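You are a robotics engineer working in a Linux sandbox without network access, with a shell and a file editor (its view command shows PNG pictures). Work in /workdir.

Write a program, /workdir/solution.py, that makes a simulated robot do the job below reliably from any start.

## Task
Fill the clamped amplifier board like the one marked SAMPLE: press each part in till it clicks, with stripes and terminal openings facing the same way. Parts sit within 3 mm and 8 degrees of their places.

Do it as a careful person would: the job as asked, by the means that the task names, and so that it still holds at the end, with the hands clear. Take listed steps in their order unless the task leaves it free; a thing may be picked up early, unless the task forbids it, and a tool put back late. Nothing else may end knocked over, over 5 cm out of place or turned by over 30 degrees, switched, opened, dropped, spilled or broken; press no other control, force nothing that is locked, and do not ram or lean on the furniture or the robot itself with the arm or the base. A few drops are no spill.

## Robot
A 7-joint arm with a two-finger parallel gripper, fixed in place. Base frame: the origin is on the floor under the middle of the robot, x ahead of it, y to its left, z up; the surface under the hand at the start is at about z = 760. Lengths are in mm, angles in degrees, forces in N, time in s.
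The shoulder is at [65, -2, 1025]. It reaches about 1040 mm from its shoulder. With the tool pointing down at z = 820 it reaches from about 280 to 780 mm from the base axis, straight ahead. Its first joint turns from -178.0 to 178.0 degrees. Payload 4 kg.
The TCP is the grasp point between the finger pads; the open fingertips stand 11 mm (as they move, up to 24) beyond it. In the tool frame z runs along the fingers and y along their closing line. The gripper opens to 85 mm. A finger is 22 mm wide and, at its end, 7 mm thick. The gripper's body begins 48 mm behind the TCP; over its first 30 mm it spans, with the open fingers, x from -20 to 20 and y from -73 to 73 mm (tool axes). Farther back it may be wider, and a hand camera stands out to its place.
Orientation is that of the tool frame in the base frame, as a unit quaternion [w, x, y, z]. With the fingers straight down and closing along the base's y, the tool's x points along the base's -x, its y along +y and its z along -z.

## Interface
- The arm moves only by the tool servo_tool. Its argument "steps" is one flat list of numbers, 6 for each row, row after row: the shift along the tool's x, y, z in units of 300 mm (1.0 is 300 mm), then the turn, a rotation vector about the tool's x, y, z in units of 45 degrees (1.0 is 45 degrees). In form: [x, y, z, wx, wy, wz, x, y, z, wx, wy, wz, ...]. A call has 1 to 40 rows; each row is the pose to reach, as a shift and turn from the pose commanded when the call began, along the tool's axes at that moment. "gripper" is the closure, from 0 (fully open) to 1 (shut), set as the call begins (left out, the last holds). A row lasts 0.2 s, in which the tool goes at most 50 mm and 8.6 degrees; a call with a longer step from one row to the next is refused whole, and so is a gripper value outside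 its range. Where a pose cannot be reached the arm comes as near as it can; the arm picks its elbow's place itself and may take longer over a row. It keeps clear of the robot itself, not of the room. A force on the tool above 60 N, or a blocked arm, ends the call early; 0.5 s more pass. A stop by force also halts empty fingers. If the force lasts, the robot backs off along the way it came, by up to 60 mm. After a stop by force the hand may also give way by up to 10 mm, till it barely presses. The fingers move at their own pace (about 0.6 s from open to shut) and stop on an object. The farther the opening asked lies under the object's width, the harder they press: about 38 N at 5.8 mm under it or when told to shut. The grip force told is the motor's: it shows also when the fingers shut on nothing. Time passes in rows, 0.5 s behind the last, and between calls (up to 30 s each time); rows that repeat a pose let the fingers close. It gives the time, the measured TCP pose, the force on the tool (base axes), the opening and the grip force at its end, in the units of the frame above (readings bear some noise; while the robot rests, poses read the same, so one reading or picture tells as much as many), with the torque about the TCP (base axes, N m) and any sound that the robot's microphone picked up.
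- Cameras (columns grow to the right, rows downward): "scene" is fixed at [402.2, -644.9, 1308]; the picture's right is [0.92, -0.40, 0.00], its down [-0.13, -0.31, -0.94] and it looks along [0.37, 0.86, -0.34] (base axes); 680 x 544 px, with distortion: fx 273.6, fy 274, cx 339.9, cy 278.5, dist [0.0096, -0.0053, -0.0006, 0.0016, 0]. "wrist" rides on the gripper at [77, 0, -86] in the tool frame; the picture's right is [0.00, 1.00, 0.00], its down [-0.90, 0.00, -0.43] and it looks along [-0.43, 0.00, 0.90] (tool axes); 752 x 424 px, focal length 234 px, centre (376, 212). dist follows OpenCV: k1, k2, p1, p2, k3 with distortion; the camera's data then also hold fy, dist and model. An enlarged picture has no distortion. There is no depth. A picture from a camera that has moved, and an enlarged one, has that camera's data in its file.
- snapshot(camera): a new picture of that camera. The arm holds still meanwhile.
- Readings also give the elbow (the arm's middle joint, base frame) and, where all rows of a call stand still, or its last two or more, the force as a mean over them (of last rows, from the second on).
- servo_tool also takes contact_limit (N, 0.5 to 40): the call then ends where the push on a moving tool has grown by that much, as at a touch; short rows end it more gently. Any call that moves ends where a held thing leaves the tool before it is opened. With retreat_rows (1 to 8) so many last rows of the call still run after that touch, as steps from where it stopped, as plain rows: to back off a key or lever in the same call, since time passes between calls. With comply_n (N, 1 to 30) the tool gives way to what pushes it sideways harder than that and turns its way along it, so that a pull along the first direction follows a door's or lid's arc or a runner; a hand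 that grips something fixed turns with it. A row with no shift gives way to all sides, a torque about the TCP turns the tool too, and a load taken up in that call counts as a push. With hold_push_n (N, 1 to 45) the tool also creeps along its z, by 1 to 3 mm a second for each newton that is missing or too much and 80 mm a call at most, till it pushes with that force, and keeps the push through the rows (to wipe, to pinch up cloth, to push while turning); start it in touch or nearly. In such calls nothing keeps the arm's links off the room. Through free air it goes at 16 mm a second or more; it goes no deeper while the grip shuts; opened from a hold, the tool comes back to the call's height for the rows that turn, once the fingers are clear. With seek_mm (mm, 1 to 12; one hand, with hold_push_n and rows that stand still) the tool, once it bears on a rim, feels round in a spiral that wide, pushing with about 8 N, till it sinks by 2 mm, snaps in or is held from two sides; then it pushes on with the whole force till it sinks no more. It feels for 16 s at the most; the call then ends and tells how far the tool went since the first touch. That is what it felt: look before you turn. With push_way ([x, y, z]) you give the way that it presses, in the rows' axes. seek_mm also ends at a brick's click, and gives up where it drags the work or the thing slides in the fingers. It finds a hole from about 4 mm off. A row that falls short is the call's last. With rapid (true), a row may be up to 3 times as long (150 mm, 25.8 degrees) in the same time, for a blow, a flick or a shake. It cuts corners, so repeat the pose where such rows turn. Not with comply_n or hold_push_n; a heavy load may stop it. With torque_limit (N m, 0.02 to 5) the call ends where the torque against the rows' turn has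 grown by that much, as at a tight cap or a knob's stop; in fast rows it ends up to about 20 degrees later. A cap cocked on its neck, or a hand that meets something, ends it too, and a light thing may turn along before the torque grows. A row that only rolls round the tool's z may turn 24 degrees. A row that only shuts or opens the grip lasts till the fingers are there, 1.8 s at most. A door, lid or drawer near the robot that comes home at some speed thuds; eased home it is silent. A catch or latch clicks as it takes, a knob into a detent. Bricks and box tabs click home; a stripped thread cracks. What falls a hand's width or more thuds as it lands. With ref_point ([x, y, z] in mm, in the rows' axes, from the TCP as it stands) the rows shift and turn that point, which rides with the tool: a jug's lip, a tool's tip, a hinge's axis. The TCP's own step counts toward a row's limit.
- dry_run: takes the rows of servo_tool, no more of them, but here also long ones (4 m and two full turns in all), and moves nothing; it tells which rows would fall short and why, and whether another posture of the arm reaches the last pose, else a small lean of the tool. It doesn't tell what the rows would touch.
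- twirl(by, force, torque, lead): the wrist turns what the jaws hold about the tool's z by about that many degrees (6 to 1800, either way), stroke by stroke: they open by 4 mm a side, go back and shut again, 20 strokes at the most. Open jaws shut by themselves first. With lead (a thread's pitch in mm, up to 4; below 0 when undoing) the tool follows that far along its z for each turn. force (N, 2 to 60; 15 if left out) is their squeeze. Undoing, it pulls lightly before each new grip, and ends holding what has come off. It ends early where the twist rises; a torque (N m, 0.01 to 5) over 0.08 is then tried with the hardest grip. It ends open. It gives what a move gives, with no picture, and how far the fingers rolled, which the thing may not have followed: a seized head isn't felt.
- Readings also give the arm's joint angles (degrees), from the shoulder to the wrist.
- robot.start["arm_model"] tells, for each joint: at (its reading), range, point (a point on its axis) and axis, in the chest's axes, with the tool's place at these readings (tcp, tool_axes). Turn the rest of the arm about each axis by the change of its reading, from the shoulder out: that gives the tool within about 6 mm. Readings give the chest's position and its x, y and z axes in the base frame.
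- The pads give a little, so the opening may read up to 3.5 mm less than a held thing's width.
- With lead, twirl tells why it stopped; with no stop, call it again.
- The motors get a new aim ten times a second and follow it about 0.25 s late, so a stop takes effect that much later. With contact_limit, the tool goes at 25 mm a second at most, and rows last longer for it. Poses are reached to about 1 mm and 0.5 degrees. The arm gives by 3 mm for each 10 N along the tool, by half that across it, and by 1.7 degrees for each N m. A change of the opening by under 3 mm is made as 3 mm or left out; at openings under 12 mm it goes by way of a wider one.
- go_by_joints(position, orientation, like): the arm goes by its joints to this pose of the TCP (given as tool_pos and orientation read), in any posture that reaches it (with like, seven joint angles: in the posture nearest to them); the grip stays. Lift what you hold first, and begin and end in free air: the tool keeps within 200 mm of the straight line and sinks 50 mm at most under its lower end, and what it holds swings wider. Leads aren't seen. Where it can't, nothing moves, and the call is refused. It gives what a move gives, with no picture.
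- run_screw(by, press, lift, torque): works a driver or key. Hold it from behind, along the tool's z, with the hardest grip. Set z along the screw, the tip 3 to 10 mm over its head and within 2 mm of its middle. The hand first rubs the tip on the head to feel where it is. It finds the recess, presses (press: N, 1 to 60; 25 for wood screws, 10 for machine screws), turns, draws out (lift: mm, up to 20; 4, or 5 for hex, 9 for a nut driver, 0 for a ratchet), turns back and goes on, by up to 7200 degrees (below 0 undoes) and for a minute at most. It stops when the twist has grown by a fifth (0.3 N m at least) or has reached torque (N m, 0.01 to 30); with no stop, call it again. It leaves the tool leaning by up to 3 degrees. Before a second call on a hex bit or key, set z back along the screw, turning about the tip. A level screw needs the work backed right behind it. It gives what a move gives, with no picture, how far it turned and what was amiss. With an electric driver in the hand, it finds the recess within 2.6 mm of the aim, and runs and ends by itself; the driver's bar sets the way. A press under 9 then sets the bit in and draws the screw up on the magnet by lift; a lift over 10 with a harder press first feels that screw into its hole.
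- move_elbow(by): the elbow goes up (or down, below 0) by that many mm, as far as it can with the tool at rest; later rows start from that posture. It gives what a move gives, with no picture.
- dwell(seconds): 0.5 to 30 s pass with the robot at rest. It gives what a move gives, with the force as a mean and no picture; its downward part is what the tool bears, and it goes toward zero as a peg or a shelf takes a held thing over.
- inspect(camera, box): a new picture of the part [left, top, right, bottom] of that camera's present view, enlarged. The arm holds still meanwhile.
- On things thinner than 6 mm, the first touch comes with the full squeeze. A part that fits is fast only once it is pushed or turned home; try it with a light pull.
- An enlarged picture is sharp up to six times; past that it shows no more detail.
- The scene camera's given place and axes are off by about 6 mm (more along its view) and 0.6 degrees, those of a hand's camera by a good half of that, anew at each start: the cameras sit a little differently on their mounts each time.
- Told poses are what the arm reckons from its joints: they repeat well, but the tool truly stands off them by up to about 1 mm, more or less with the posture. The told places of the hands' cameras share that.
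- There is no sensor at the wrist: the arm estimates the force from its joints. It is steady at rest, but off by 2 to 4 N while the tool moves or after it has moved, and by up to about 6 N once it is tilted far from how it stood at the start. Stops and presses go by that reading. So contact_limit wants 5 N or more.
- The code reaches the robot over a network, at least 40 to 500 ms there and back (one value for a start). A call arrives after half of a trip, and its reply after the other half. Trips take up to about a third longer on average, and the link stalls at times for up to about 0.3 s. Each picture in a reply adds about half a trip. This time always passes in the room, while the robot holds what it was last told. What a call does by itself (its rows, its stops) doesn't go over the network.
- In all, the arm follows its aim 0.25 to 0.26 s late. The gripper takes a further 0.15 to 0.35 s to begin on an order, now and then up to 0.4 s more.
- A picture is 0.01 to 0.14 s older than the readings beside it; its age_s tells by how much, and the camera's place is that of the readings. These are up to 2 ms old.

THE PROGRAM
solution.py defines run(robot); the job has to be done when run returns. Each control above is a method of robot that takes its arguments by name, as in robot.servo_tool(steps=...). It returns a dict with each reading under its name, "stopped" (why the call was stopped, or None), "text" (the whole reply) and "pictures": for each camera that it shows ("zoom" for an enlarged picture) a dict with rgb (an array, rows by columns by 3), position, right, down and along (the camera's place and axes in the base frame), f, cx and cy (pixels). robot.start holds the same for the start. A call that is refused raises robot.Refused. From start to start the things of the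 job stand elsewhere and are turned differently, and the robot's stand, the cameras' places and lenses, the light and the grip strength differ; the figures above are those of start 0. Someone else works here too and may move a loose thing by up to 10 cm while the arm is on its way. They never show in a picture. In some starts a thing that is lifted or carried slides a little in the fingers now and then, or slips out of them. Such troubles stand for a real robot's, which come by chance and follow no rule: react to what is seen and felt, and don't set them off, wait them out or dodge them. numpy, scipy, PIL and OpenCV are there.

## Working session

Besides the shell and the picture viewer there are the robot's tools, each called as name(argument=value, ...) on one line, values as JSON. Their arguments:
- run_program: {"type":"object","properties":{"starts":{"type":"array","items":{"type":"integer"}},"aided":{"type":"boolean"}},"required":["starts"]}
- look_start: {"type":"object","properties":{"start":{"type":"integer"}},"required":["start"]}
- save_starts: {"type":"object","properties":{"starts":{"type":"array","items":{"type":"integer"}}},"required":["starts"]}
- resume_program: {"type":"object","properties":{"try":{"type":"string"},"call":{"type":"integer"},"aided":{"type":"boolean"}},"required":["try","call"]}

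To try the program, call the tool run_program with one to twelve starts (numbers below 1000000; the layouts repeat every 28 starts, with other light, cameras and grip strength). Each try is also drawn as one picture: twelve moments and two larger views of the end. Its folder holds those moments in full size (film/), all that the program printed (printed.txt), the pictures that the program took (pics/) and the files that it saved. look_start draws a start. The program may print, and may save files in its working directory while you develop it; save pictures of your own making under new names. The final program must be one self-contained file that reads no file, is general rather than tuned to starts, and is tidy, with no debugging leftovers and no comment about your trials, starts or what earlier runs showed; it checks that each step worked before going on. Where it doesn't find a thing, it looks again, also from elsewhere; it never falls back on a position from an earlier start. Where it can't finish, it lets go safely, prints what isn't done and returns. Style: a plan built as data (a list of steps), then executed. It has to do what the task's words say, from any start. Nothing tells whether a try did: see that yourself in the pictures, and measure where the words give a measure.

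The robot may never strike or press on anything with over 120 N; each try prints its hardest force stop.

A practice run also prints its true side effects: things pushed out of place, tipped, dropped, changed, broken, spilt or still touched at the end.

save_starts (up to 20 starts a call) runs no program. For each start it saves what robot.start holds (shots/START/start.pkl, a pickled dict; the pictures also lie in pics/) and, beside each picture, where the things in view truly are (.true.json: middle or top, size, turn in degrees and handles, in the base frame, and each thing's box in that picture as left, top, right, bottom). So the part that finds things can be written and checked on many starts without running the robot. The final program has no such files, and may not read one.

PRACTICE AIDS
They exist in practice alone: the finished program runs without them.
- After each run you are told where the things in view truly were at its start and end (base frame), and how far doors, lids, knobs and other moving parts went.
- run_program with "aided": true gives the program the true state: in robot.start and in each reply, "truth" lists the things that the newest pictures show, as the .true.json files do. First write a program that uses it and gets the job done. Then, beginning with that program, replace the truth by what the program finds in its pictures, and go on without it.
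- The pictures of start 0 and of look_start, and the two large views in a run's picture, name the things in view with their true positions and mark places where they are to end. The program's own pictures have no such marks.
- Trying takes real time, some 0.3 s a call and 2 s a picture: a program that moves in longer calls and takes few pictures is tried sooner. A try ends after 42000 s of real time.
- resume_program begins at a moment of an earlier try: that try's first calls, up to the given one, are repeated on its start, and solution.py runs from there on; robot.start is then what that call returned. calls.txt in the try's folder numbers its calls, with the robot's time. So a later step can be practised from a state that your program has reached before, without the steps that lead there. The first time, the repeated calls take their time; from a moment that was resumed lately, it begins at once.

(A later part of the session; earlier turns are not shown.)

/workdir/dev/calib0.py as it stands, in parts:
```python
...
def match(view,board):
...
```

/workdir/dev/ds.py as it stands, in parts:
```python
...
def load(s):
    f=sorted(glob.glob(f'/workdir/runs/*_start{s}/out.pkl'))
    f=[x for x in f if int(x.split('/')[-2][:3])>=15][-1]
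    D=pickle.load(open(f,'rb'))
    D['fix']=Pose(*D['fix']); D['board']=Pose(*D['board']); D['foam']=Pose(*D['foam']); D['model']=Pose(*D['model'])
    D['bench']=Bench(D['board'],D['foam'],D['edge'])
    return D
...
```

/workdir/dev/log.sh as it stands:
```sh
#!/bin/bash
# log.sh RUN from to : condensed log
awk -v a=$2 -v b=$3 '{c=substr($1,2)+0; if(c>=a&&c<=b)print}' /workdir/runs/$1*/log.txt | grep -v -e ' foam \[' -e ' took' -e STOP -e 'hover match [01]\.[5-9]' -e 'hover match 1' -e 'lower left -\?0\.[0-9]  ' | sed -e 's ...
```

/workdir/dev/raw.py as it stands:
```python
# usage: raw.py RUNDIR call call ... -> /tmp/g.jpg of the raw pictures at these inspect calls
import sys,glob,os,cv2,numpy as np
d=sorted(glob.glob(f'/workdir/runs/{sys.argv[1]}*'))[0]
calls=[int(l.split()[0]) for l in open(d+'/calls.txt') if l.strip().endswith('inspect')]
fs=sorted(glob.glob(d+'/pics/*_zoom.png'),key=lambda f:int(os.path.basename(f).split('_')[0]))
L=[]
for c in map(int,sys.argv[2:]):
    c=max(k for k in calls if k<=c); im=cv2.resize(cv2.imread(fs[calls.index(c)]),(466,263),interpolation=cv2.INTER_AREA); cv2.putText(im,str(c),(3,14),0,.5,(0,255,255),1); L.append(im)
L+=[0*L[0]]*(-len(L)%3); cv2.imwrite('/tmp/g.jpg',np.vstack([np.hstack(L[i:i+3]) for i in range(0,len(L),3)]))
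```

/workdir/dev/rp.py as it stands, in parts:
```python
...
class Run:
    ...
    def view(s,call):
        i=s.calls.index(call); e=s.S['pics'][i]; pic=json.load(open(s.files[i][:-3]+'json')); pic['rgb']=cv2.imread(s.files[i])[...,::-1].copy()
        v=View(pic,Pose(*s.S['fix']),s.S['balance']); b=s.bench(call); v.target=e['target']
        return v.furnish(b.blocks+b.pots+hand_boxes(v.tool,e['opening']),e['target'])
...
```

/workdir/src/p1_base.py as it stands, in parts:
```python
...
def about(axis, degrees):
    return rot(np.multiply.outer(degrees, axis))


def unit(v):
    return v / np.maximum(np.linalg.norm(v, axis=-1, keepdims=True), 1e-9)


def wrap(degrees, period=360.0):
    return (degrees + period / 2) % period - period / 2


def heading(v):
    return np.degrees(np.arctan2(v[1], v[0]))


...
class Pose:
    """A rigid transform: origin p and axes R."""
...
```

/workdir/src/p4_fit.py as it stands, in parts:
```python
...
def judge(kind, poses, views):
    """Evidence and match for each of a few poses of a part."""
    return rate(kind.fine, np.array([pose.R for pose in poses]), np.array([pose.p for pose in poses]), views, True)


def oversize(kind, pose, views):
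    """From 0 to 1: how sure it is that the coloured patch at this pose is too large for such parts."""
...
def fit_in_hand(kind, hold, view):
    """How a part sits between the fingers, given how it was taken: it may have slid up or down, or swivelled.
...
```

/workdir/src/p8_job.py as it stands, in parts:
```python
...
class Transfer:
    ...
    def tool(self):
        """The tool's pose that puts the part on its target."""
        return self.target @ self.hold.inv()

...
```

```bash
cd /workdir && dev/log.sh 026_start7 540 660; dev/log.sh 026_start7 780 960
```

```text
[543] purple cap at [-10.3 -2.2 5.3] t90 s0.60 m1.6 1 E [0.8 0.3 0.7] y0 t90
[543] PLAN stand purple cap lean 64 w 13.0 m0.28
[550] ih [0.1 -0.1 0.1] turn -0.0 E [0.7 -0.3 0.1] y-1 t0
[558] purple cap at [-1.2 18.8 9.8] t0 s0.85 m1.1 0 E [0.2 -0.2 0.2] y-0 t0
[558] PLAN insert purple cap lean 0 w 13.0 m0.89
[565] ih [-0.2 -0.1 -0.1] turn 0.0 E [-0.9 -0. -0.2] y28 t0
[567] L 5.9 touch
[568] seek [1.2, -9.7, -0.3] None
[569] ih [-0.2 -0. -0.2] turn 0.0 E [-1. 0.2 0. ] y29 t1
[572] L 5.4 touch
[573] seek [-0.1, -9.3, -3.2] None sank
[574] ih [-0.1 0. -0.1] turn 0.0 E [-0.5 0.1 3.5] y29 t1
[577] L 2.4 touch
[578] seek [-8.1, -0.1, -0.3] None
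[579] ih [0. 0. -7.4] turn -12.0 E [-1.7 0.4 -3.5] y30 t1
[582] L 9.3 touch
[583] seek [0.9, 2.6, -1.6] None sank
[584] ih [-0.4 -0. -0.3] turn 0.0 E [-1.4 -0. -3.5] y31 t13
[587] L 7.8 touch
[588] seek [0.4, 0.0, 0.1] None sank
[589] ih [-0.1 -0. -0.1] turn 0.0 E [-2.1 0.2 -3.5] y32 t13
[590] TROUBLE the purple cap does not find its holes J [33. 53. -20. 70. 5. 55. 70.]
[593] L 7.1 touch
[602] purple cap at [-11.2 22.2 6.3] t90 s0.77 m11.2 91 E [1.1 -1.3 1.7] y-0 t90
[602] == C6
[610] purple cap at [-11.7 21.5 6.2] t90 s0.65 m0.9 10 E [0.9 -0.7 1.6] y0 t90
[610] PLAN stand purple cap lean 64 w 13.0 m0.36
[617] ih [-0.2 0. -0.2] turn -0.0 E [-0.2 -0.4 0.6] y-4 t0
[625] purple cap at [-47.5 17.7 9.9] t0 s0.99 m1.2 4 E [0.5 -0.4 0.4] y0 t0
[625] PLAN insert purple cap lean 0 w 13.0 m0.86
[632] ih [0. 0. 0.] turn 0.0 E [-0.7 0.2 0.4] y19 t0
[634] L 5.6 touch
[635] seek [-1.3, -6.3, -2.7] None sank
[636] ih [-0.1 0.1 -0. ] turn 0.0 E [-0.7 0. 3.9] y16 t1
[636] INS purple cap 9 off [3.4 -5.4 3.1]
[640] L 7.3 touch
[642] push None [0.1, -1.2, 4.2] 9
[643] == C7
[649] film cap at [88.5 166.5 -9. ] t90 s0.86 m0.3 1 E [0. -0.9 0.4] y0 t90
[649] TROUBLE there is no room to take the film cap J [18. 68. -21. 32. 21. 52. 105.]
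[650] == C7
[656] film cap at [-142.1 79.3 -9. ] t90 s0.86 m0.5 1 E [-0. -0.2 0.4] y-1 t92
[656] PLAN lay film cap lean 0 w 18.0 m0.64
[791] film cap at [88.3 165. -9. ] t90 s0.85 m0.0 0 E [0. -0.9 0.4] y0 t90
[791] TROUBLE there is no room to take the film cap J [44. 65. 15. 39. 8. 55. -123.]
[792] == C8
[806] film cap at [85.3 166.7 -9. ] t90 s0.86 m0.1 0 E [-0. -0.8 0.4] y0 t90
[806] TROUBLE there is no room to take the film cap J [44. 66. 17. 37. 5. 56. -123.]
[807] == C4
[814] green cap at [-142.5 15.6 -6.4] t90 s0.80 m0.7 5 E [0.3 -0.1 0. ] y-89 t95
[814] PLAN stand green cap lean 50 w 13.0 m0.27
[822] ih [-0. -0.1 -0. ] turn 0.0 E [-0.1 -0.5 0.8] y0 t4
[830] green cap at [-1.8 18.3 10. ] t0 s0.72 m0.6 1 E [0. -0.7 0.5] y-0 t0
[830] PLAN insert green cap lean 0 w 13.0 m0.87
[837] ih [-0.2 -0.1 -0.1] turn 0.0 E [-0.8 0.2 -0.7] y-0 t0
[839] L 2.6 touch
[840] seek [-0.2, 0.0, -5.4] snap sank
[841] INS green cap 13 off [-0.3 -0.1 -3.2]
[843] == J2
[849] term at [-145.2 -60.3 -5.1] t89 s0.73 m0.2 1 E [1.2 -0. 0.3] y-1 t90
[849] PLAN lay term lean 15 w 21.0 m0.25
[856] L -1.0 touch
[866] term at [-12.7 -3.1 5.9] t90 s0.65 m3.2 1 E [0.3 -0.7 1.3] y1 t90
[866] PLAN stand term lean 64 w 20.0 m0.22
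[874] ih [-0.1 0.1 -0. ] turn 0.0 E [0.8 -0.7 -0.4] y-0 t0
[876] L 4.8 touch
[886] term at [46.8 -23.3 7.4] t0 s0.88 m1.3 1 E [0.8 -0.7 0.8] y-1 t0
[886] PLAN insert term lean 0 w 12.0 m0.79
[893] ih [0.2 0. 0.1] turn 0.0 E [0.2 0.3 -0.5] y-0 t0
[895] TROUBLE it fell short J [35. 50. -25. 76. 23. 59. 71.]
[900] L 2.7 touch
[903] L 2.3 touch
[906] L 2.8 touch
[909] L 2.6 touch
[912] L 2.6 touch
[915] L 2.1 touch
[918] L 2.6 touch
[921] L 2.0 touch
[924] L 2.5 touch
[927] L 2.5 touch
[930] L 2.7 touch
[933] L 1.9 touch
[936] L 2.4 touch
[939] L 2.5 touch
[942] L 2.5 touch
[943] TROUBLE the pins of the term do not find the slot J [10. 59. -26. 60. 24. 66. 102.]
[944] L 2.5 touch
[954] term at [57. -25.4 9.9] t90 s0.55 m11.0 90 E [-0.4 -0.3 1.3] y-82 t90
[954] == J2
```

```bash
cd /workdir && python dev/raw.py 026_start7 558 561 565 625 628 632 579 584 636; grep -E '^\[(55[8-9]|56[0-9]|62[5-9]|63[0-4]) ' runs/026_start7/log.txt | cut -c1-170
```

```text
[558 1437s] study purple capacitor at [-1.2 18.8  9.8] tilt 0 score 0.85 moved 1.1 0 ERR [ 0.2 -0.2  0.2] yaw -0 tilt 0
[558 1437s] PLAN insert purple capacitor lean 0 w 13.0 open 21.0 merit 0.89
[560 1447s]   hover match 1.00 shift [ 0.2 -0.1  0. ] J [ 35.  60.  25.  52. -22.  73. -59.]
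[561 1452s]   lower left 0.3  Fz -0.2 
[562 1453s]   took 12.9 F [0.5, -1.0, 0.6]
[565 1461s]   in hand match shift [-0.2 -0.1 -0.1] turn 0.0  ERR [-0.9 -0.  -0.2] yaw 28 tilt 0
[567 1465s]   lower left 5.9 touch Fz 0.7 
[568 1474s]   seek [1.2, -9.7, -0.3] None  Fz 8.6
[569 1474s]   in hand match shift [-0.2 -0.  -0.2] turn 0.0  ERR [-1.   0.2  0. ] yaw 29 tilt 1
[625 1649s] study purple capacitor at [-47.5  17.7   9.9] tilt 0 score 0.99 moved 1.2 4 ERR [ 0.5 -0.4  0.4] yaw 0 tilt 0
[625 1649s] PLAN insert purple capacitor lean 0 w 13.0 open 21.0 merit 0.86
[627 1655s]   hover match 0.99 shift [-0.3  0.1  0. ] J [ 21.  58. -22.  56.  19.  69.  98.]
[628 1659s]   lower left 0.5  Fz 0.9 
[629 1661s]   took 12.9 F [0.1, -0.8, 0.9]
[632 1666s]   in hand match shift [0. 0. 0.] turn 0.0  ERR [-0.7  0.2  0.4] yaw 19 tilt 0
[634 1670s]   lower left 5.6 touch Fz 0.7 
```

View /tmp/g.jpg

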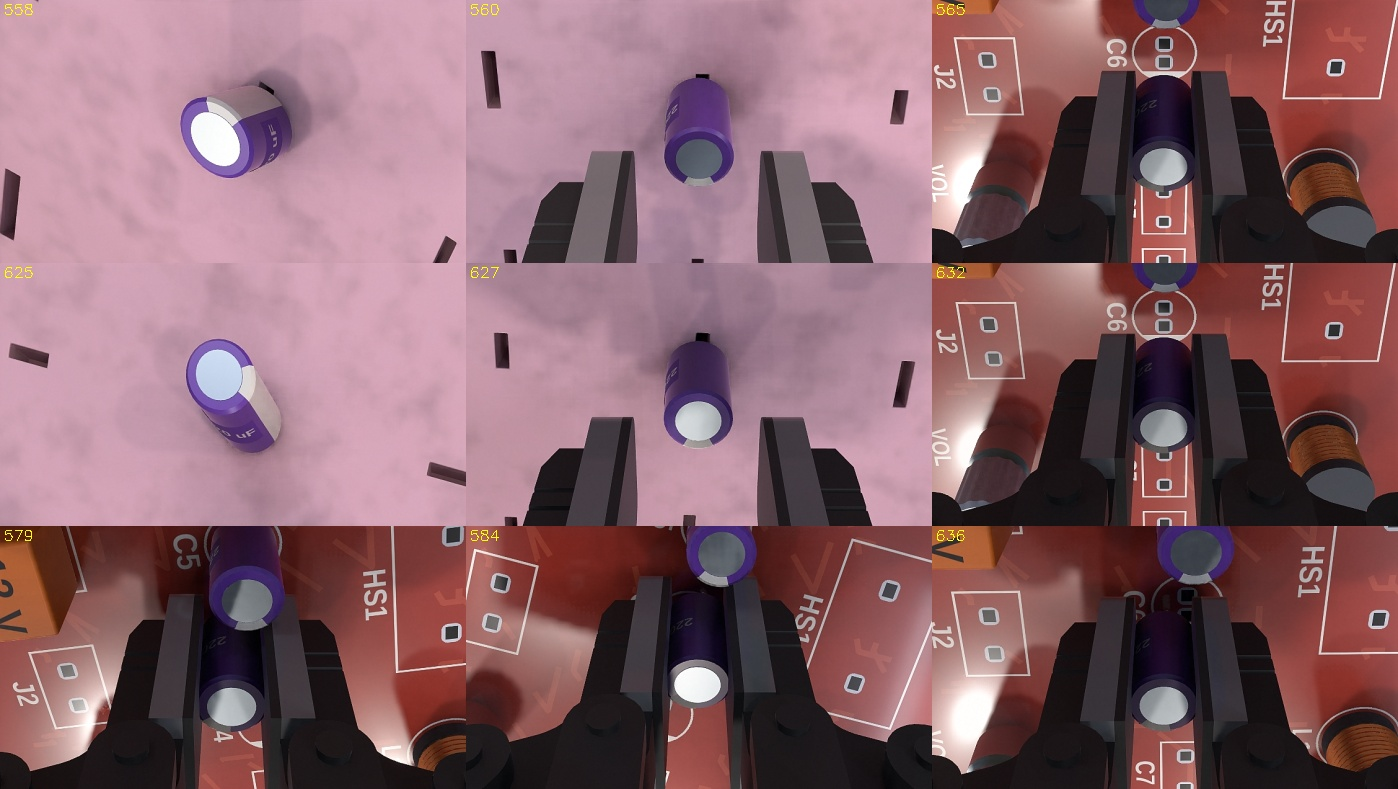

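```bash
cd /workdir && cat > dev/hands.py <<'E'
import re,glob,sys
for d in sorted(glob.glob(f'/workdir/runs/{sys.argv[1]}*')):
    plan=None; out=[]; n=0
    for line in open(d+'/log.txt'):
        m=re.match(r'\[(\d+) .*PLAN (\w+) (.*) lean (\d+)',line)
        if m: plan=(m[2],m[3]); first=True
        m=re.match(r'\[(\d+) .*in hand match shift \[(.*?)\] turn (\S+)\s+ERR \[(.*?)\] yaw (\S+) tilt (\S+)',line)
        if m and first:
            first=False; n+=1; sh=[float(x) for x in m[2].split()]; e=[float(x) for x in m[4].split()]
            if (abs(float(m[5]))>5 and plan[1] not in('knob',)) or max(map(abs,sh))>1.5 or max(map(abs,e))>2.2 or float(m[6])>3: out.append(f'{m[1]} {plan[0]} {plan[1][:9]} sh{sh} t{m[3]} E{e} y{m[5]} t{m[6]}')
    print(d[-12:],n); [print('   ',o) for o in out]
E
python dev/hands.py 026; python dev/hands.py 025
```

```text
s/026_start1 28
/026_start10 32
    266 stand relay sh[0.2, -0.0, 0.1] t0.0 E[2.3, -0.6, -0.7] y-1 t1
/026_start19 28
    166 stand film capa sh[0.1, 0.0, 0.1] t0.0 E[2.9, -0.3, -1.2] y-0 t0
    242 stand terminal  sh[0.0, -0.0, 0.0] t0.0 E[2.3, -0.3, -1.2] y-0 t0
    474 stand purple ca sh[-0.2, 0.0, -0.1] t-0.0 E[2.4, -0.6, -0.6] y4 t0
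    593 stand choke sh[0.3, -0.0, 0.2] t-0.0 E[2.1, 1.1, 0.6] y-2 t5
    646 stand terminal  sh[-0.1, 0.1, -0.1] t0.0 E[2.5, -0.0, -0.8] y-1 t1
    695 stand blue fuse sh[0.2, -0.0, 0.1] t0.0 E[2.3, -0.2, -1.4] y0 t1
    864 stand choke sh[0.0, -0.0, 0.0] t0.0 E[-1.5, -0.1, 0.7] y-89 t0
/026_start20 34
    638 stand green cap sh[0.2, 0.1, 0.1] t-0.0 E[1.4, 0.7, -0.4] y12 t0
    956 insert relay sh[-0.4, -0.0, 5.7] t6.0 E[1.7, -0.9, -0.6] y-0 t4
    984 stand film capa sh[1.5, -0.1, 2.2] t18.0 E[3.1, -0.9, 2.0] y0 t1
/026_start24 29
/026_start27 30
    219 insert purple ca sh[0.1, 0.0, 4.5] t-17.0 E[3.6, -0.2, -5.2] y12 t16
    1278 stand purple ca sh[0.4, 0.1, 0.3] t-0.0 E[0.5, -0.4, 0.1] y11 t1
    1293 insert purple ca sh[-0.3, 0.0, -0.2] t0.0 E[0.8, -0.5, 0.0] y-24 t0
s/026_start5 8
    218 stand relay sh[-0.0, -0.1, -0.0] t-0.0 E[2.4, -0.0, -2.1] y0 t0
s/026_start7 36
    169 insert choke sh[-0.1, 0.0, -0.1] t0.0 E[-0.8, 0.2, -0.5] y8 t0
    292 stand purple ca sh[-0.0, 0.2, -0.0] t-0.0 E[1.6, 0.5, -1.0] y9 t0
    565 insert purple ca sh[-0.2, -0.1, -0.1] t0.0 E[-0.9, -0.0, -0.2] y28 t0
    632 insert purple ca sh[0.0, 0.0, 0.0] t0.0 E[-0.7, 0.2, 0.4] y19 t0
    822 stand green cap sh[-0.0, -0.1, -0.0] t0.0 E[-0.1, -0.5, 0.8] y0 t4
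s/025_start0 30
    267 insert terminal  sh[0.3, -0.0, 0.2] t0.0 E[0.1, 0.8, 2.3] y0 t0
    304 stand heat sink sh[0.4, 0.0, 0.3] t-0.0 E[-1.2, 0.2, 3.3] y1 t1
    405 stand heat sink sh[0.2, 0.0, 0.2] t-0.0 E[-1.4, 0.7, 4.1] y1 t0
    422 insert heat sink sh[-0.2, 0.0, -0.1] t0.0 E[0.2, 0.4, 2.4] y-0 t1
    441 stand film capa sh[-0.0, 0.0, -0.0] t0.0 E[2.3, -0.5, 0.6] y-0 t0
    626 stand large cap sh[0.1, -0.0, 0.0] t-0.0 E[2.6, -0.2, 0.5] y-5 t1
    674 stand purple ca sh[0.1, -0.1, 0.1] t0.0 E[0.9, -1.1, 2.8] y0 t1
    737 stand terminal  sh[0.0, -0.0, 0.0] t-0.0 E[-0.7, 0.0, 2.5] y0 t1
    754 insert terminal  sh[0.0, -0.0, 0.0] t-0.0 E[0.0, 0.7, 2.8] y1 t1
    898 stand purple ca sh[0.4, 0.1, 0.3] t0.0 E[0.1, -0.9, 3.0] y2 t1
    1098 insert blue fuse sh[-0.0, 0.1, -0.0] t-0.0 E[0.0, 1.1, 2.5] y-0 t1
    1196 stand relay sh[0.1, -0.0, 0.0] t-0.0 E[-3.0, 0.9, 5.4] y1 t91
/025_start17 19
    725 stand choke sh[-0.2, 0.1, -0.1] t0.0 E[-0.9, 0.2, -1.3] y78 t1
/025_start22 39
    215 stand film capa sh[-0.2, -0.0, -0.2] t-0.0 E[0.5, 0.3, -0.1] y0 t6
    887 insert large cap sh[0.2, 0.0, 0.2] t0.0 E[0.0, -0.4, 0.0] y13 t0
    973 stand choke sh[0.0, 0.0, 0.0] t0.0 E[1.1, 0.6, -0.3] y-10 t1
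    994 insert choke sh[-0.1, 0.1, -0.1] t0.0 E[0.4, 0.7, -0.1] y-9 t0
s/025_start6 32
    376 stand purple ca sh[0.2, 0.0, 0.2] t0.0 E[0.7, 0.3, 2.4] y1 t0
    491 stand heat sink sh[0.2, 0.0, 0.2] t-0.0 E[1.1, 0.3, 2.5] y-0 t0
    626 stand green cap sh[0.1, -0.1, 0.0] t0.0 E[0.6, 0.7, 1.1] y-7 t0
    930 stand blue fuse sh[0.0, 0.0, 0.0] t0.0 E[2.4, -0.8, 0.1] y0 t2
    1122 stand choke sh[0.2, -0.1, 0.1] t0.0 E[0.5, -0.0, -0.9] y-32 t14
```

```bash
cd /workdir && cat dev/stands.py | head -14; for s in 1 10 19 20 24 27 7; do echo "## $s"; dev/log.sh 026_start$s 0 9999 | grep -e ' seek ' -e ' push ' -e 'INS ' | grep -v 'seek.*snap' | awk '/seek|push/{printf "%s | ", $0; p=1; next} p{print; p=0}' | cut -c1-260; done
```

```text
import sys,re,glob
for d in sorted(glob.glob(f'/workdir/runs/{sys.argv[1]}*')):
    cur=None
    for l in open(d+'/log.txt'):
        if 'PLAN' in l or '==' in l or 'TROUBLE' in l or '] study' in l:
            if cur:
                nx=re.search(r'study (NOT|.*tilt \d+)',l); print(cur, '->', ('NOT' if 'NOT' in l else 't'+re.search(r'tilt (\d+)',l)[1]) if nx else l.split(']')[1][:30].strip())
            cur=None
            if 'PLAN '+sys.argv[2] in l: m=re.search(r'\[(\d+).*PLAN \w+ (.*) lean (\d+)',l); cur=f"{d.split('start')[-1]:>2} {m[1]:>4} {m[2][:9]:9} L{m[3]}"; took=False
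        elif cur and 'took' in l: took=True
        elif cur and 'in hand' in l and 'ERR' in l: cur+=' E'+re.sub(r'\s+',' ',re.search(r'ERR (\[.*?\])',l)[1])
        elif cur and took and 'lower left' in l: m=re.search(r'left (\S+) (touch)?',l); cur+=' '+m[1]+('T' if m[2] else '')
## 1
[180] seek [-0.1, -0.1, -4.8] None sank | [181] INS knob 0 off [-1.4 3.3 -1.1]
[186] push snap [-9.8, -8.1, 44.0] 1 | [203] seek [0.0, -0.1, -5.3] None sank | [204] INS knob 1 off [-0.4 0.2 -3.2]
[209] push snap [-12.6, -9.7, 44.4] 2 | [284] INS relay 3 off [-0.5 -0.2 1.5]
[427] seek [-0.1, 0.1, -4.6] None sank | [428] INS green cap 5 off [-0.4 0.3 -2.2]
[754] seek [-0.8, -0.3, -5.5] None sank | [755] INS purple cap 11 off [-0. -0.6 -3. ]
[1145] seek [-0.5, -0.7, -5.2] None sank | [1146] INS purple cap 16 off [0.1 -0.9 -2.5]
[1347] seek [1.6, -1.0, -16.5] None sank | [1348] INS knob 18 off [-1.1 0.5 0.6]
[1353] push snap [-8.6, -11.6, 43.8] 19 | [101] INS knob 1 off [0.1 -0.2 -5.7]
[206] seek [-0.3, -0.7, -5.8] None sank | [207] INS knob 3 off [-2.5 1. -2.2]
[492] seek [-0.1, 0.2, -4.7] None sank | [493] INS purple cap 8 off [-0.2 0.2 -2.4]
## 10
[1347] seek [1.6, -1.0, -16.5] None sank | [1348] INS knob 18 off [-1.1 0.5 0.6]
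[1353] push snap [-8.6, -11.6, 43.8] 19 | 
## 19
[206] seek [-0.3, -0.7, -5.8] None sank | [207] INS knob 3 off [-2.5 1. -2.2]
[492] seek [-0.1, 0.2, -4.7] None sank | [493] INS purple cap 8 off [-0.2 0.2 -2.4]
## 20
[711] seek [-0.2, 0.2, -4.7] None sank | [716] seek [0.0, 0.5, -0.4] None sank | [721] seek [-1.5, -1.1, -2.8] None sank | [726] seek [-1.2, -2.0, -1.5] None sank | [731] seek [-0.1, -2.5, -1.6] None sank | [782] seek [-0.4, 0.3, -4.2] None sank | [783] INS gr
## 24
[370] seek [0.2, -0.6, -4.4] None sank | [371] INS purple cap 4 off [0.1 -0.2 -1.8]
[580] seek [0.2, -0.4, -4.4] None sank | [581] INS green cap 8 off [0.2 -0. -2.1]
[716] seek [0.3, -1.3, -7.5] None sank | [717] INS knob 11 off [1.1 -0.5 -5. ]
[723] push snap [-8.0, -10.9, 45.9] 12 | [788] INS green cap 13 off [-0.2 -0.2 -1.5]
## 27
[151] push snap [-8.6, -11.3, 43.9] 1 | [169] INS knob 2 off [0.1 0.1 -5.3]
[224] seek [-4.9, 5.1, -9.3] None sank | [225] INS purple cap 2 off [-6.7 0.5 2.2]
[231] push None [-0.2, -1.4, 6.4] 2 | [282] INS choke 3 off [-0.5 0.1 0.6]
[595] seek [-4.1, 1.3, -12.3] None sank | [596] INS green cap 7 off [-4.4 -1.1 -3.3]
[602] push None [-4.9, -0.2, 37.1] 7 | [667] INS green cap 8 off [-0.7 0.1 -2.7]
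[1296] seek [-1.5, -9.5, -0.2] None | [1301] seek [-5.8, 2.6, -0.6] None | [1306] seek [0.4, -0.8, -0.9] None sank | [1311] seek [-2.6, 2.8, -1.5] None sank | [1312] INS purple cap 16 off [-3.5 0.5 2.7]
## 7
[316] seek [-0.2, -0.4, -5.0] None sank | [317] INS purple cap 5 off [0.1 -0.1 -2.5]
[568] seek [1.2, -9.7, -0.3] None | [573] seek [-0.1, -9.3, -3.2] None sank | [578] seek [-8.1, -0.1, -0.3] None | [583] seek [0.9, 2.6, -1.6] None sank | [588] seek [0.4, 0.0, 0.1] None sank | [635] seek [-1.3, -6.3, -2.7] None sank | [636] INS purple cap 9 o
[642] push None [0.1, -1.2, 4.2] 9 | [701] INS film cap 10 off [0.2 0.3 1.1]
```

```bash
cd /workdir && dev/log.sh 026_start27 205 232;  dev/log.sh 026_start27 1100 1335; grep STOP runs/026_start27/log.txt | cut -c1-200
```

```text
[212] purple cap at [0. 18.4 9.8] t0 s0.85 m0.8 2 E [-1.3 -0.4 0.1] y0 t0
[212] PLAN insert purple cap lean 0 w 13.0 m0.89
[219] ih [0.1 0. 4.5] turn -17.0 E [3.6 -0.2 -5.2] y12 t16
[221] ih [0. -0. 0.] turn 0.0 E [3.6 -0.8 -4.6] y11 t2
[223] L 11.6 touch
[224] seek [-4.9, 5.1, -9.3] None sank
[225] ih [0.1 -0. 0.1] turn -0.0 E [5.6 -0.6 3.8] y6 t28
[225] INS purple cap 2 off [-6.7 0.5 2.2]
[229] L 5.8 touch
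[231] push None [-0.2, -1.4, 6.4] 2
[232] == L1
[1100] blue fuse at [-326.5 136.8 -9.6] t72 s0.61 m1.2 5
[1100] TROUBLE there is no room to take the blue fuse J [43. 57. -22. 55. 19. 70. 62.]
[1101] == C3
[1135] green cap at [-301.2 26.7 13.9] t90 s0.66 m0.4 10 E [-1.8 -0.4 0.3] y0 t90
[1135] found 4 missing [] low []
[1141] green cap at [-300.3 33.3 13.9] t90 s0.65 m0.8 0 E [-1.1 -0.1 0.3] y-0 t90
[1141] PLAN lay green cap lean 0 w 13.0 m0.84
[1148] L -1.7 touch
[1159] NOT FOUND green cap at [-12. 0. 6.4] t90 s1.00 
[1195] green cap at [-13.5 1.6 6.3] t90 s0.60 m0.2 5 E [-0.2 -0.1 1.6] y2 t90
[1195] found 4 missing [] low []
[1203] green cap at [-13.8 0.6 5.3] t90 s0.44 m1.5 8 E [-0.5 -0.3 0.7] y1 t90
[1203] PLAN stand green cap lean 64 w 13.0 m0.29
[1210] ih [0.3 0.1 0.2] turn -0.0 E [0.8 -0.6 0.3] y-5 t1
[1212] L -1.1
[1218] green cap at [-1. 18. 9.9] t0 s0.91 m0.3 5 E [-0.9 -0.3 0.2] y0 t0
[1218] PLAN insert green cap lean 0 w 13.0 m0.87
[1225] ih [0.4 0. 0.3] turn 0.0 E [0.4 -0.5 0.2] y0 t0
[1227] L 2.2 touch
[1228] seek [-0.6, -0.2, -5.2] snap sank
[1229] INS green cap 16 off [-0.5 -0.5 -2.9]
[1231] == C5
[1237] purple cap at [-258.7 40.4 13.8] t90 s0.78 m0.3 2 E [0. -1.2 -0.8] y-0 t90
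[1237] PLAN lay purple cap lean 0 w 27.0 m0.53
[1245] L -1.7
[1255] purple cap at [-14. -2. 6.2] t90 s0.70 m2.8 17 E [-0.1 -0.1 0.5] y-1 t90
[1255] PLAN lay purple cap lean 0 w 13.0 m0.99
[1262] L -0.1 touch
[1271] purple cap at [-15.4 1.3 6.2] t90 s0.66 m3.7 28 E [-0.1 0.8 0.4] y3 t90
[1271] PLAN stand purple cap lean 64 w 13.0 m0.36
[1278] ih [0.4 0.1 0.3] turn -0.0 E [0.5 -0.4 0.1] y11 t1
[1286] purple cap at [-0.9 -65.1 9.9] t0 s0.88 m0.8 10 E [-0.9 -0.7 0.2] y0 t0
[1286] PLAN insert purple cap lean 0 w 13.0 m0.86
[1293] ih [-0.3 0. -0.2] turn 0.0 E [0.8 -0.5 0. ] y-24 t0
[1295] L 5.7 touch
[1296] seek [-1.5, -9.5, -0.2] None
[1297] ih [-0.2 0. -0.2] turn 0.0 E [0.1 -0.9 0.3] y-25 t1
[1300] L 5.9 touch
[1301] seek [-5.8, 2.6, -0.6] None
[1302] ih [-0.3 0. -0.2] turn -0.0 E [-0. -0.4 0.6] y-25 t0
[1305] L 4.8 touch
[1306] seek [0.4, -0.8, -0.9] None sank
[1307] ih [-0.1 0.1 -0.1] turn -0.0 E [-0.6 -0.6 2.6] y-25 t2
[1310] L 4.0 touch
[1311] seek [-2.6, 2.8, -1.5] None sank
[1312] ih [-0. 0.1 -0. ] turn -0.0 E [0.1 -0.4 4.4] y-25 t1
[1312] INS purple cap 16 off [-3.5 0.5 2.7]
[1316] L -4.4
[1325] sample VOL:k7 BASS:k7 L1:c8 L2:c7 J1:t6/7 C1:l5/34 C6:p8/44 C4:g6/27 K1:r8 K2:r9 C7:f8 J2:t7/7 F1:r4/74 C8:f7 C2:l6/39
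[1325] == HS1
[230 529s] STOP servo_tool stopped in row 9: the force on the tool passed its limit at 98 N (the readings are from after the stop); the commanded pose is now the measured one ['the force on the tool p
[372 886s] STOP servo_tool stopped in row 7: the held thing left the tool; the commanded pose is now the measured one ['the held thing left the tool; the commanded pose is now the measured one'] [43.8
```

```bash
cd /workdir && grep -E '^\[(70[5-9]|71[0-9]|72[0-2]|78[0-9]|79[01]) ' runs/026_start20/log.txt | cut -c1-150 | grep -v -e hover -e took;  grep -E '^\[(42[4-9]|43[0-4]) ' runs/026_start1/log.txt | cut -c1-150; dev/log.sh 026_start27 585 604
```

```text
[708 1756s]   in hand match shift [0.1 0.  0.1] turn 0.0  ERR [0.9 0.  0.5] yaw 2 tilt 0
[710 1761s]   lower left 2.5 touch Fz 0.0 
[711 1771s]   seek [-0.2, 0.2, -4.7] None 2: it sank and bears again, or is held from two sides;  Fz -0.6
[712 1771s]   in hand match shift [ 0.1  0.  -5.9] turn -6.0  ERR [ 0.7 -0.1 -2.7] yaw 3 tilt 0
[715 1778s]   lower left 5.4 touch Fz -1.7 
[716 1790s]   seek [0.0, 0.5, -0.4] None 2: it sank and bears again, or is held from two sides;  Fz 1.9
[717 1790s]   in hand match shift [ 0. -0.  0.] turn -0.0  ERR [ 1.2 -0.1 -2.5] yaw 4 tilt 4
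[720 1796s]   lower left 8.3 touch Fz 0.2 
[721 1804s]   seek [-1.5, -1.1, -2.8] None 2: it sank and bears again, or is held from two sides;  Fz 1.8
[722 1804s]   in hand match shift [-0.2  0.1 -0.1] turn 0.0  ERR [ 0.7  0.1 -1.2] yaw -1 tilt 9
[781 1996s]   lower left 2.6 touch Fz 0.2 
[782 2006s]   seek [-0.4, 0.3, -4.2] None 2: it sank and bears again, or is held from two sides;  Fz 1.3
[783 2006s]   in hand match shift [-0.2  0.  -4.7] turn -5.0  ERR [ 0.3 -0.4 -1.8] yaw 1 tilt 1
[783 2006s]   INSERTED green capacitor 13 off [-1.3 -0.3  3.1]
[784 2008s] HEARD snap
[785 2011s] == F1
[787 2015s] foam [271.   -8.   -7.6] 0.5 slots 14
[791 2024s] study red fuse at [-259.4 -120.7  -11.5] tilt 90 score 0.83 moved 0.1 0 ERR [ 0.3  0.6 -0.3] yaw -0 tilt 90
[791 2024s] PLAN lay red fuse lean 0 w 19.0 open 27.0 merit 0.74
[424 1126s]   in hand match shift [-0. -0. -0.] turn 0.0  ERR [0.9 0.7 0.1] yaw -0 tilt 0
[426 1131s]   lower left 2.4 touch Fz 2.0 
[427 1135s]   seek [-0.1, 0.1, -4.6] None 2: it sank and bears again, or is held from two sides;  Fz 3.1
[428 1135s]   in hand match shift [-0.   0.1 -0. ] turn 0.0  ERR [0.7 0.7 2.9] yaw -0 tilt 0
[428 1135s]   INSERTED green capacitor 5 off [-0.4  0.3 -2.2]
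[429 1138s] HEARD snap
[430 1141s] == C7
[432 1146s] foam [269.3 -11.9  -7.6] 0.2 slots 17
[592] ih [0.2 -0.1 0.1] turn 0.0 E [0.1 -0.6 0.4] y2 t1
[594] L 9.1 touch
[595] seek [-4.1, 1.3, -12.3] None sank
[596] ih [0. -0.1 0. ] turn 0.0 E [0.6 -1. 9.4] y3 t0
[596] INS green cap 7 off [-4.4 -1.1 -3.3]
[600] L 5.5 touch
[602] push None [-4.9, -0.2, 37.1] 7
[603] == C4
```

```bash
cd /workdir
cat > /tmp/a.py <<'E'
exec(open('/workdir/dev/rp.py').read())
np.set_printoptions(suppress=True, linewidth=200, precision=1)
K={k.name:k for k in KINDS}; data=[]
for n,starts in ((26,(1,7,10,19,20,24,27)),(25,(0,6,17,22))):
  for start in starts:
    r=Run(n,start)
    for call,name,hold,truth in r.S['hands']:
        kind=K[name]
        if kind.style!='can' or not truth: continue
        v=r.view(call); pose=fit_in_hand(kind,Pose(*hold),v); pose=v.tool@pose
        c=pose@((kind.height-kind.pin)/2*Z); T=[t for t in truth if 'centre' in t and np.linalg.norm(np.array(t['centre'])-c)<10]
        if not T or T[0].get('tilt',0)>8: continue
        err=wrap(T[0]['yaw']-heading(pose.R[:,0])); turns=np.arange(-45,46,3)
        ev,m=judge(kind,[pose@Pose(R=about(Z,t)) for t in turns],[v])
        sight=unit(v.pose.p-c)@pose.R
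        data.append((n,start,call,name,err,ev,m,heading(sight),sight[2]))
        print(n,start,call,name[:5],'stripe',round(heading(sight)),'up',round(sight[2],1),'true',round(err),'fit',turns[ev.argmax()],'gain',round(ev.max()-ev[15],1),'range',round(np.ptp(ev),1)) if abs(err)>7 or abs(turns[ev.argmax()])>7 else None
pickle.dump(data,open('/tmp/spin.pkl','wb')); print(len(data))
E
timeout 570 python /tmp/a.py
```

```text
26 1 428 green stripe 178 up 0.8 true 0 fit -21 gain 0.4 range 4.0
26 1 751 purpl stripe 178 up 0.8 true 0 fit -12 gain 0.8 range 4.6
26 1 755 purpl stripe 178 up 0.8 true 0 fit -21 gain 1.8 range 4.4
26 1 920 green stripe 178 up 0.8 true 0 fit -27 gain 1.0 range 4.5
26 7 292 purpl stripe -22 up 0.5 true -9 fit -6 gain 22.2 range 50.2
26 7 317 purpl stripe 180 up 0.8 true 0 fit -45 gain 2.4 range 4.2
26 7 565 purpl stripe -180 up 0.8 true -28 fit -27 gain 2.1 range 3.7
26 7 569 purpl stripe -180 up 0.8 true -29 fit -3 gain 1.1 range 3.8
26 7 574 purpl stripe -180 up 0.8 true -29 fit 3 gain 0.0 range 2.5
26 7 579 purpl stripe -180 up 0.9 true -30 fit -30 gain 0.7 range 1.5
26 7 632 purpl stripe 180 up 0.8 true -19 fit -18 gain 1.9 range 4.7
26 7 636 purpl stripe 180 up 0.8 true -16 fit 3 gain 0.2 range 3.2
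26 10 762 purpl stripe 180 up 0.8 true -1 fit 33 gain 1.0 range 3.4
26 10 1017 green stripe -157 up 0.4 true 2 fit 12 gain 3.2 range 9.2
26 10 1032 green stripe 180 up 0.8 true -2 fit 18 gain 0.3 range 3.3
26 10 1234 green stripe 180 up 0.8 true -1 fit -12 gain 0.8 range 3.1
26 19 311 green stripe -178 up 0.8 true 2 fit -39 gain 1.1 range 1.7
26 19 489 purpl stripe -178 up 0.8 true 0 fit 12 gain 2.1 range 4.8
26 19 784 purpl stripe 167 up 0.8 true -1 fit 33 gain 1.4 range 3.6
26 20 192 purpl stripe -180 up 0.8 true 1 fit -27 gain 0.7 range 4.1
26 20 261 purpl stripe -180 up 0.8 true 0 fit -9 gain 0.4 range 4.6
26 20 638 green stripe 121 up 0.4 true -12 fit 39 gain 11.4 range 14.2
26 20 708 green stripe -179 up 0.8 true -2 fit 15 gain 1.1 range 4.2
26 20 712 green stripe -179 up 0.9 true -3 fit 36 gain 0.9 range 2.2
26 20 717 green stripe -179 up 0.9 true -4 fit 36 gain 0.6 range 1.6
26 20 779 green stripe -180 up 0.8 true -1 fit 9 gain 0.7 range 4.7
26 20 783 green stripe -179 up 0.8 true -1 fit 36 gain 0.1 range 2.3
26 24 367 purpl stripe 179 up 0.8 true 0 fit -9 gain 1.5 range 3.2
26 27 221 purpl stripe 177 up 1.0 true -11 fit -9 gain 3.4 range 9.5
26 27 542 purpl stripe 179 up 0.8 true 0 fit 9 gain 1.9 range 3.0
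26 27 596 green stripe 178 up 0.8 true -3 fit 21 gain 3.8 range 9.7
26 27 1278 purpl stripe -103 up 0.5 true -11 fit -12 gain 7.8 range 33.2
26 27 1293 purpl stripe 178 up 0.8 true 24 fit 3 gain 2.7 range 5.6
26 27 1297 purpl stripe 178 up 0.8 true 25 fit -21 gain 1.6 range 4.6
26 27 1302 purpl stripe 179 up 0.8 true 25 fit -3 gain 1.8 range 4.9
26 27 1307 purpl stripe 179 up 0.8 true 25 fit 6 gain 2.3 range 4.5
26 27 1312 purpl stripe 179 up 0.8 true 25 fit -30 gain 1.0 range 3.7
25 0 160 green stripe -178 up 0.8 true -1 fit 12 gain 0.7 range 4.3
25 0 689 purpl stripe -178 up 0.8 true 0 fit 9 gain 1.4 range 2.3
25 0 1033 green stripe 169 up 0.5 true -1 fit 9 gain 1.7 range 8.1
25 0 1048 green stripe -178 up 0.8 true 0 fit 9 gain 1.3 range 2.3
25 6 642 green stripe 179 up 0.8 true -3 fit 21 gain 1.0 range 1.5
25 6 690 purpl stripe 179 up 0.8 true -1 fit 18 gain 1.9 range 4.2
25 17 463 green stripe 177 up 0.8 true 0 fit 21 gain 0.8 range 4.3
25 17 511 purpl stripe 177 up 0.8 true 1 fit 21 gain 2.0 range 5.9
25 22 422 purpl stripe 180 up 0.8 true -1 fit -9 gain 1.1 range 4.9
25 22 838 green stripe -180 up 0.8 true -1 fit 18 gain 0.3 range 4.0
25 22 887 large stripe 180 up 0.8 true -13 fit 0 gain 0.0 range 7.5
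25 22 891 large stripe 180 up 0.8 true -13 fit -9 gain 0.2 range 6.1
25 22 1060 green stripe 180 up 0.8 true 0 fit -27 gain 0.9 range 4.3
25 22 1165 purpl stripe -180 up 0.8 true -1 fit -21 gain 0.5 range 4.3
136
```

```bash
cd /workdir && python - <<'E'
import pickle,numpy as np
D=pickle.load(open('/tmp/spin.pkl','rb')); turns=np.arange(-45,46,3)
for lo,hi in ((0,15),(15,60),(60,110),(110,150),(150,181)):
    L=[d for d in D if lo<=abs(d[7])<hi]
    print(lo,hi,len(L),[(round(d[4]),int(turns[d[5].argmax()]),round(float(np.ptp(d[5])))) for d in L][:26] if hi<160 else '')
E
```

```text
0 15 18 [(-1, 0, 51), (0, 0, 47), (0, 0, 85), (0, 0, 57), (1, 0, 130), (-2, 0, 53), (-1, 0, 50), (-1, 0, 52), (-1, 0, 149), (-1, 0, 45), (2, 0, 42), (-1, 0, 45), (-1, 0, 135), (-1, -3, 41), (0, 0, 39), (1, 0, 45), (1, 0, 42), (1, 0, 50)]
15 60 29 [(1, 0, 121), (1, 0, 49), (-9, -6, 50), (0, 0, 49), (-1, 0, 86), (1, 0, 57), (-3, 0, 58), (0, 0, 54), (2, 3, 54), (-3, -3, 43), (1, 0, 48), (0, 0, 134), (0, 0, 111), (2, 3, 44), (-1, 0, 41), (-2, 0, 58), (0, 0, 52), (-1, 0, 59), (0, 0, 37), (2, 0, 50), (-2, 0, 108), (-1, 0, 44), (0, 0, 61), (-2, 0, 58), (0, 0, 55), (7, 6, 45)]
60 110 4 [(1, 6, 26), (-4, -6, 24), (-11, -12, 33), (-1, 3, 52)]
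110 150 3 [(0, 0, 8), (-12, 39, 14), (5, 3, 27)]
150 181 82 
```

```bash
cd /workdir && head -c 900 runs/026_start1/log.txt; echo; python dev/raw.py 026_start1 4 6 8 10 12 14 35 37 39 41 43 45; dev/log.sh 026_start1 925 960;  dev/log.sh 026_start7 1110 1124
```

```text
[14 33s] TROUBLE the board's holes are not to be seen J [ 61.  49.  45.  68. -49.  75. -89.]
[41 90s] TROUBLE the sample cannot be made out J [ 108.   59.   52.   58.  -44.   80. -110.]
[50 107s] sample  C1:l-2/-963 C2:l-2/-21 HS1:h2 L1:c-0 L2:c-0 F1:r3/4566 F2:b1/-294 C3:g-1/-4 C5:p-1/-5 C6:p-1/-9 C4:g-2/-7 C7:f2 C8:f2 J1:t--1/-2 K1:r2 K2:r3 J2:t--1/-3 VOL:k0 BASS:k-1 C1:l6/26 C2:l6/31 HS1:h5 L1:c5 L2:c3 F1:r6/160 F2:b5/121 C3:g6/44 C5:p5/50 C6:p5/27 C4:g5/29 C7:f6 C8:f4 J1:t3/23 K1:r8 K2:r8 J2:t3/20 VOL:k6 BASS:k4 fitted 0 clicks 0
[84 199s] study knob at [-75.4 -68.    5.1] tilt 0 score 0.82 moved 1.0 175
[88 211s] study green capacitor at [ -72.3 -130.    -7.7] tilt 90 score 0.75 moved 0.3 3 ERR [-0.3  0.4  1. ] yaw 88 tilt 90
[92 221s] study knob at [  0.2 -24.7   5.8] tilt 0 score 0.90 moved 0.5 140
[97 236s] study purple capacitor at [ -20.6 -107.6   -7.6] tilt 90 score 0.76 moved
[926] == F1
[932] red fuse at [156.2 43.1 -11.6] t90 s0.85 m0.2 0 E [-0.2 1. 0.1] y0 t90
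[932] PLAN lay red fuse lean 30 w 22.0 m-0.15
[939] TROUBLE it fell short J [29. 84. -10. 1. 32. 108. 63.]
[951] red fuse at [155.7 42.8 -11.4] t90 s0.89 m0.3 29 E [-0.3 1.5 0.3] y-1 t90
[951] == F1
[932] ih [0. -0. 0.] turn -0.0 E [1.8 -0.8 -0.3] y-1 t0
[940] term at [-46.6 -66. 7.4] t0 s0.89 m1.7 2 E [0.1 0.3 0.3] y-1 t0
[940] PLAN insert term lean 0 w 12.0 m0.80
[947] ih [0.2 -0. 0.2] turn 0.0 E [1.4 -0.5 0.9] y1 t0
[949] L 5.3 touch
[950] seek [0.1, -0.4, -1.1] snap sank
[951] INS term 12 off [-0.1 -0.2 1.1]
[953] == K2
[959] relay at [-131.9 -41.5 -6. ] t90 s0.84 m0.3 0 E [-1. 0.8 -0.1] y0 t90
[959] PLAN lay relay lean 0 w 26.8 m0.32
[931] sample VOL:k7 K1:r8 C7:f7 BASS:k5 J1:t6/9 C3:g7/37 K2:r9 C8:f5 C5:p6/41 C4:g6/32 L1:c6 J2:t7/8 F2:b7/91 F1:r4/95 C6:p6/
[931] == HS1
[945] heat sink at [214.7 -17.9 -3.2] t90 s0.97 m0.1 180 E [0.4 0.6 0.1] y-0 t90
[945] TROUBLE there is no room to take the heat sink J [33. 46. 26. 79. -21. 60. -77.]
[946] == HS1
[960] heat sink at [214.8 -14.6 -3.4] t90 s1.02 m0.3 0 E [0.6 0.7 -0.1] y-0 t90
[960] TROUBLE there is no room to take the heat sink J [33. 46. 26. 79. -21. 60. -77.]
[1110] INS blue fuse 14 off [-0.2 -0.7 1.5]
[1112] == F1
[1118] red fuse at [-259. -123.1 -11.3] t80 s0.83 m0.5 12 E [1.3 -1.1 -0.3] y2 t90
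[1118] PLAN lay red fuse lean 7 w 19.0 m0.42
[1122] TROUBLE the red fuse is not between the fingers J [53. 45. 7. 91. -9. 50. -104.]
```

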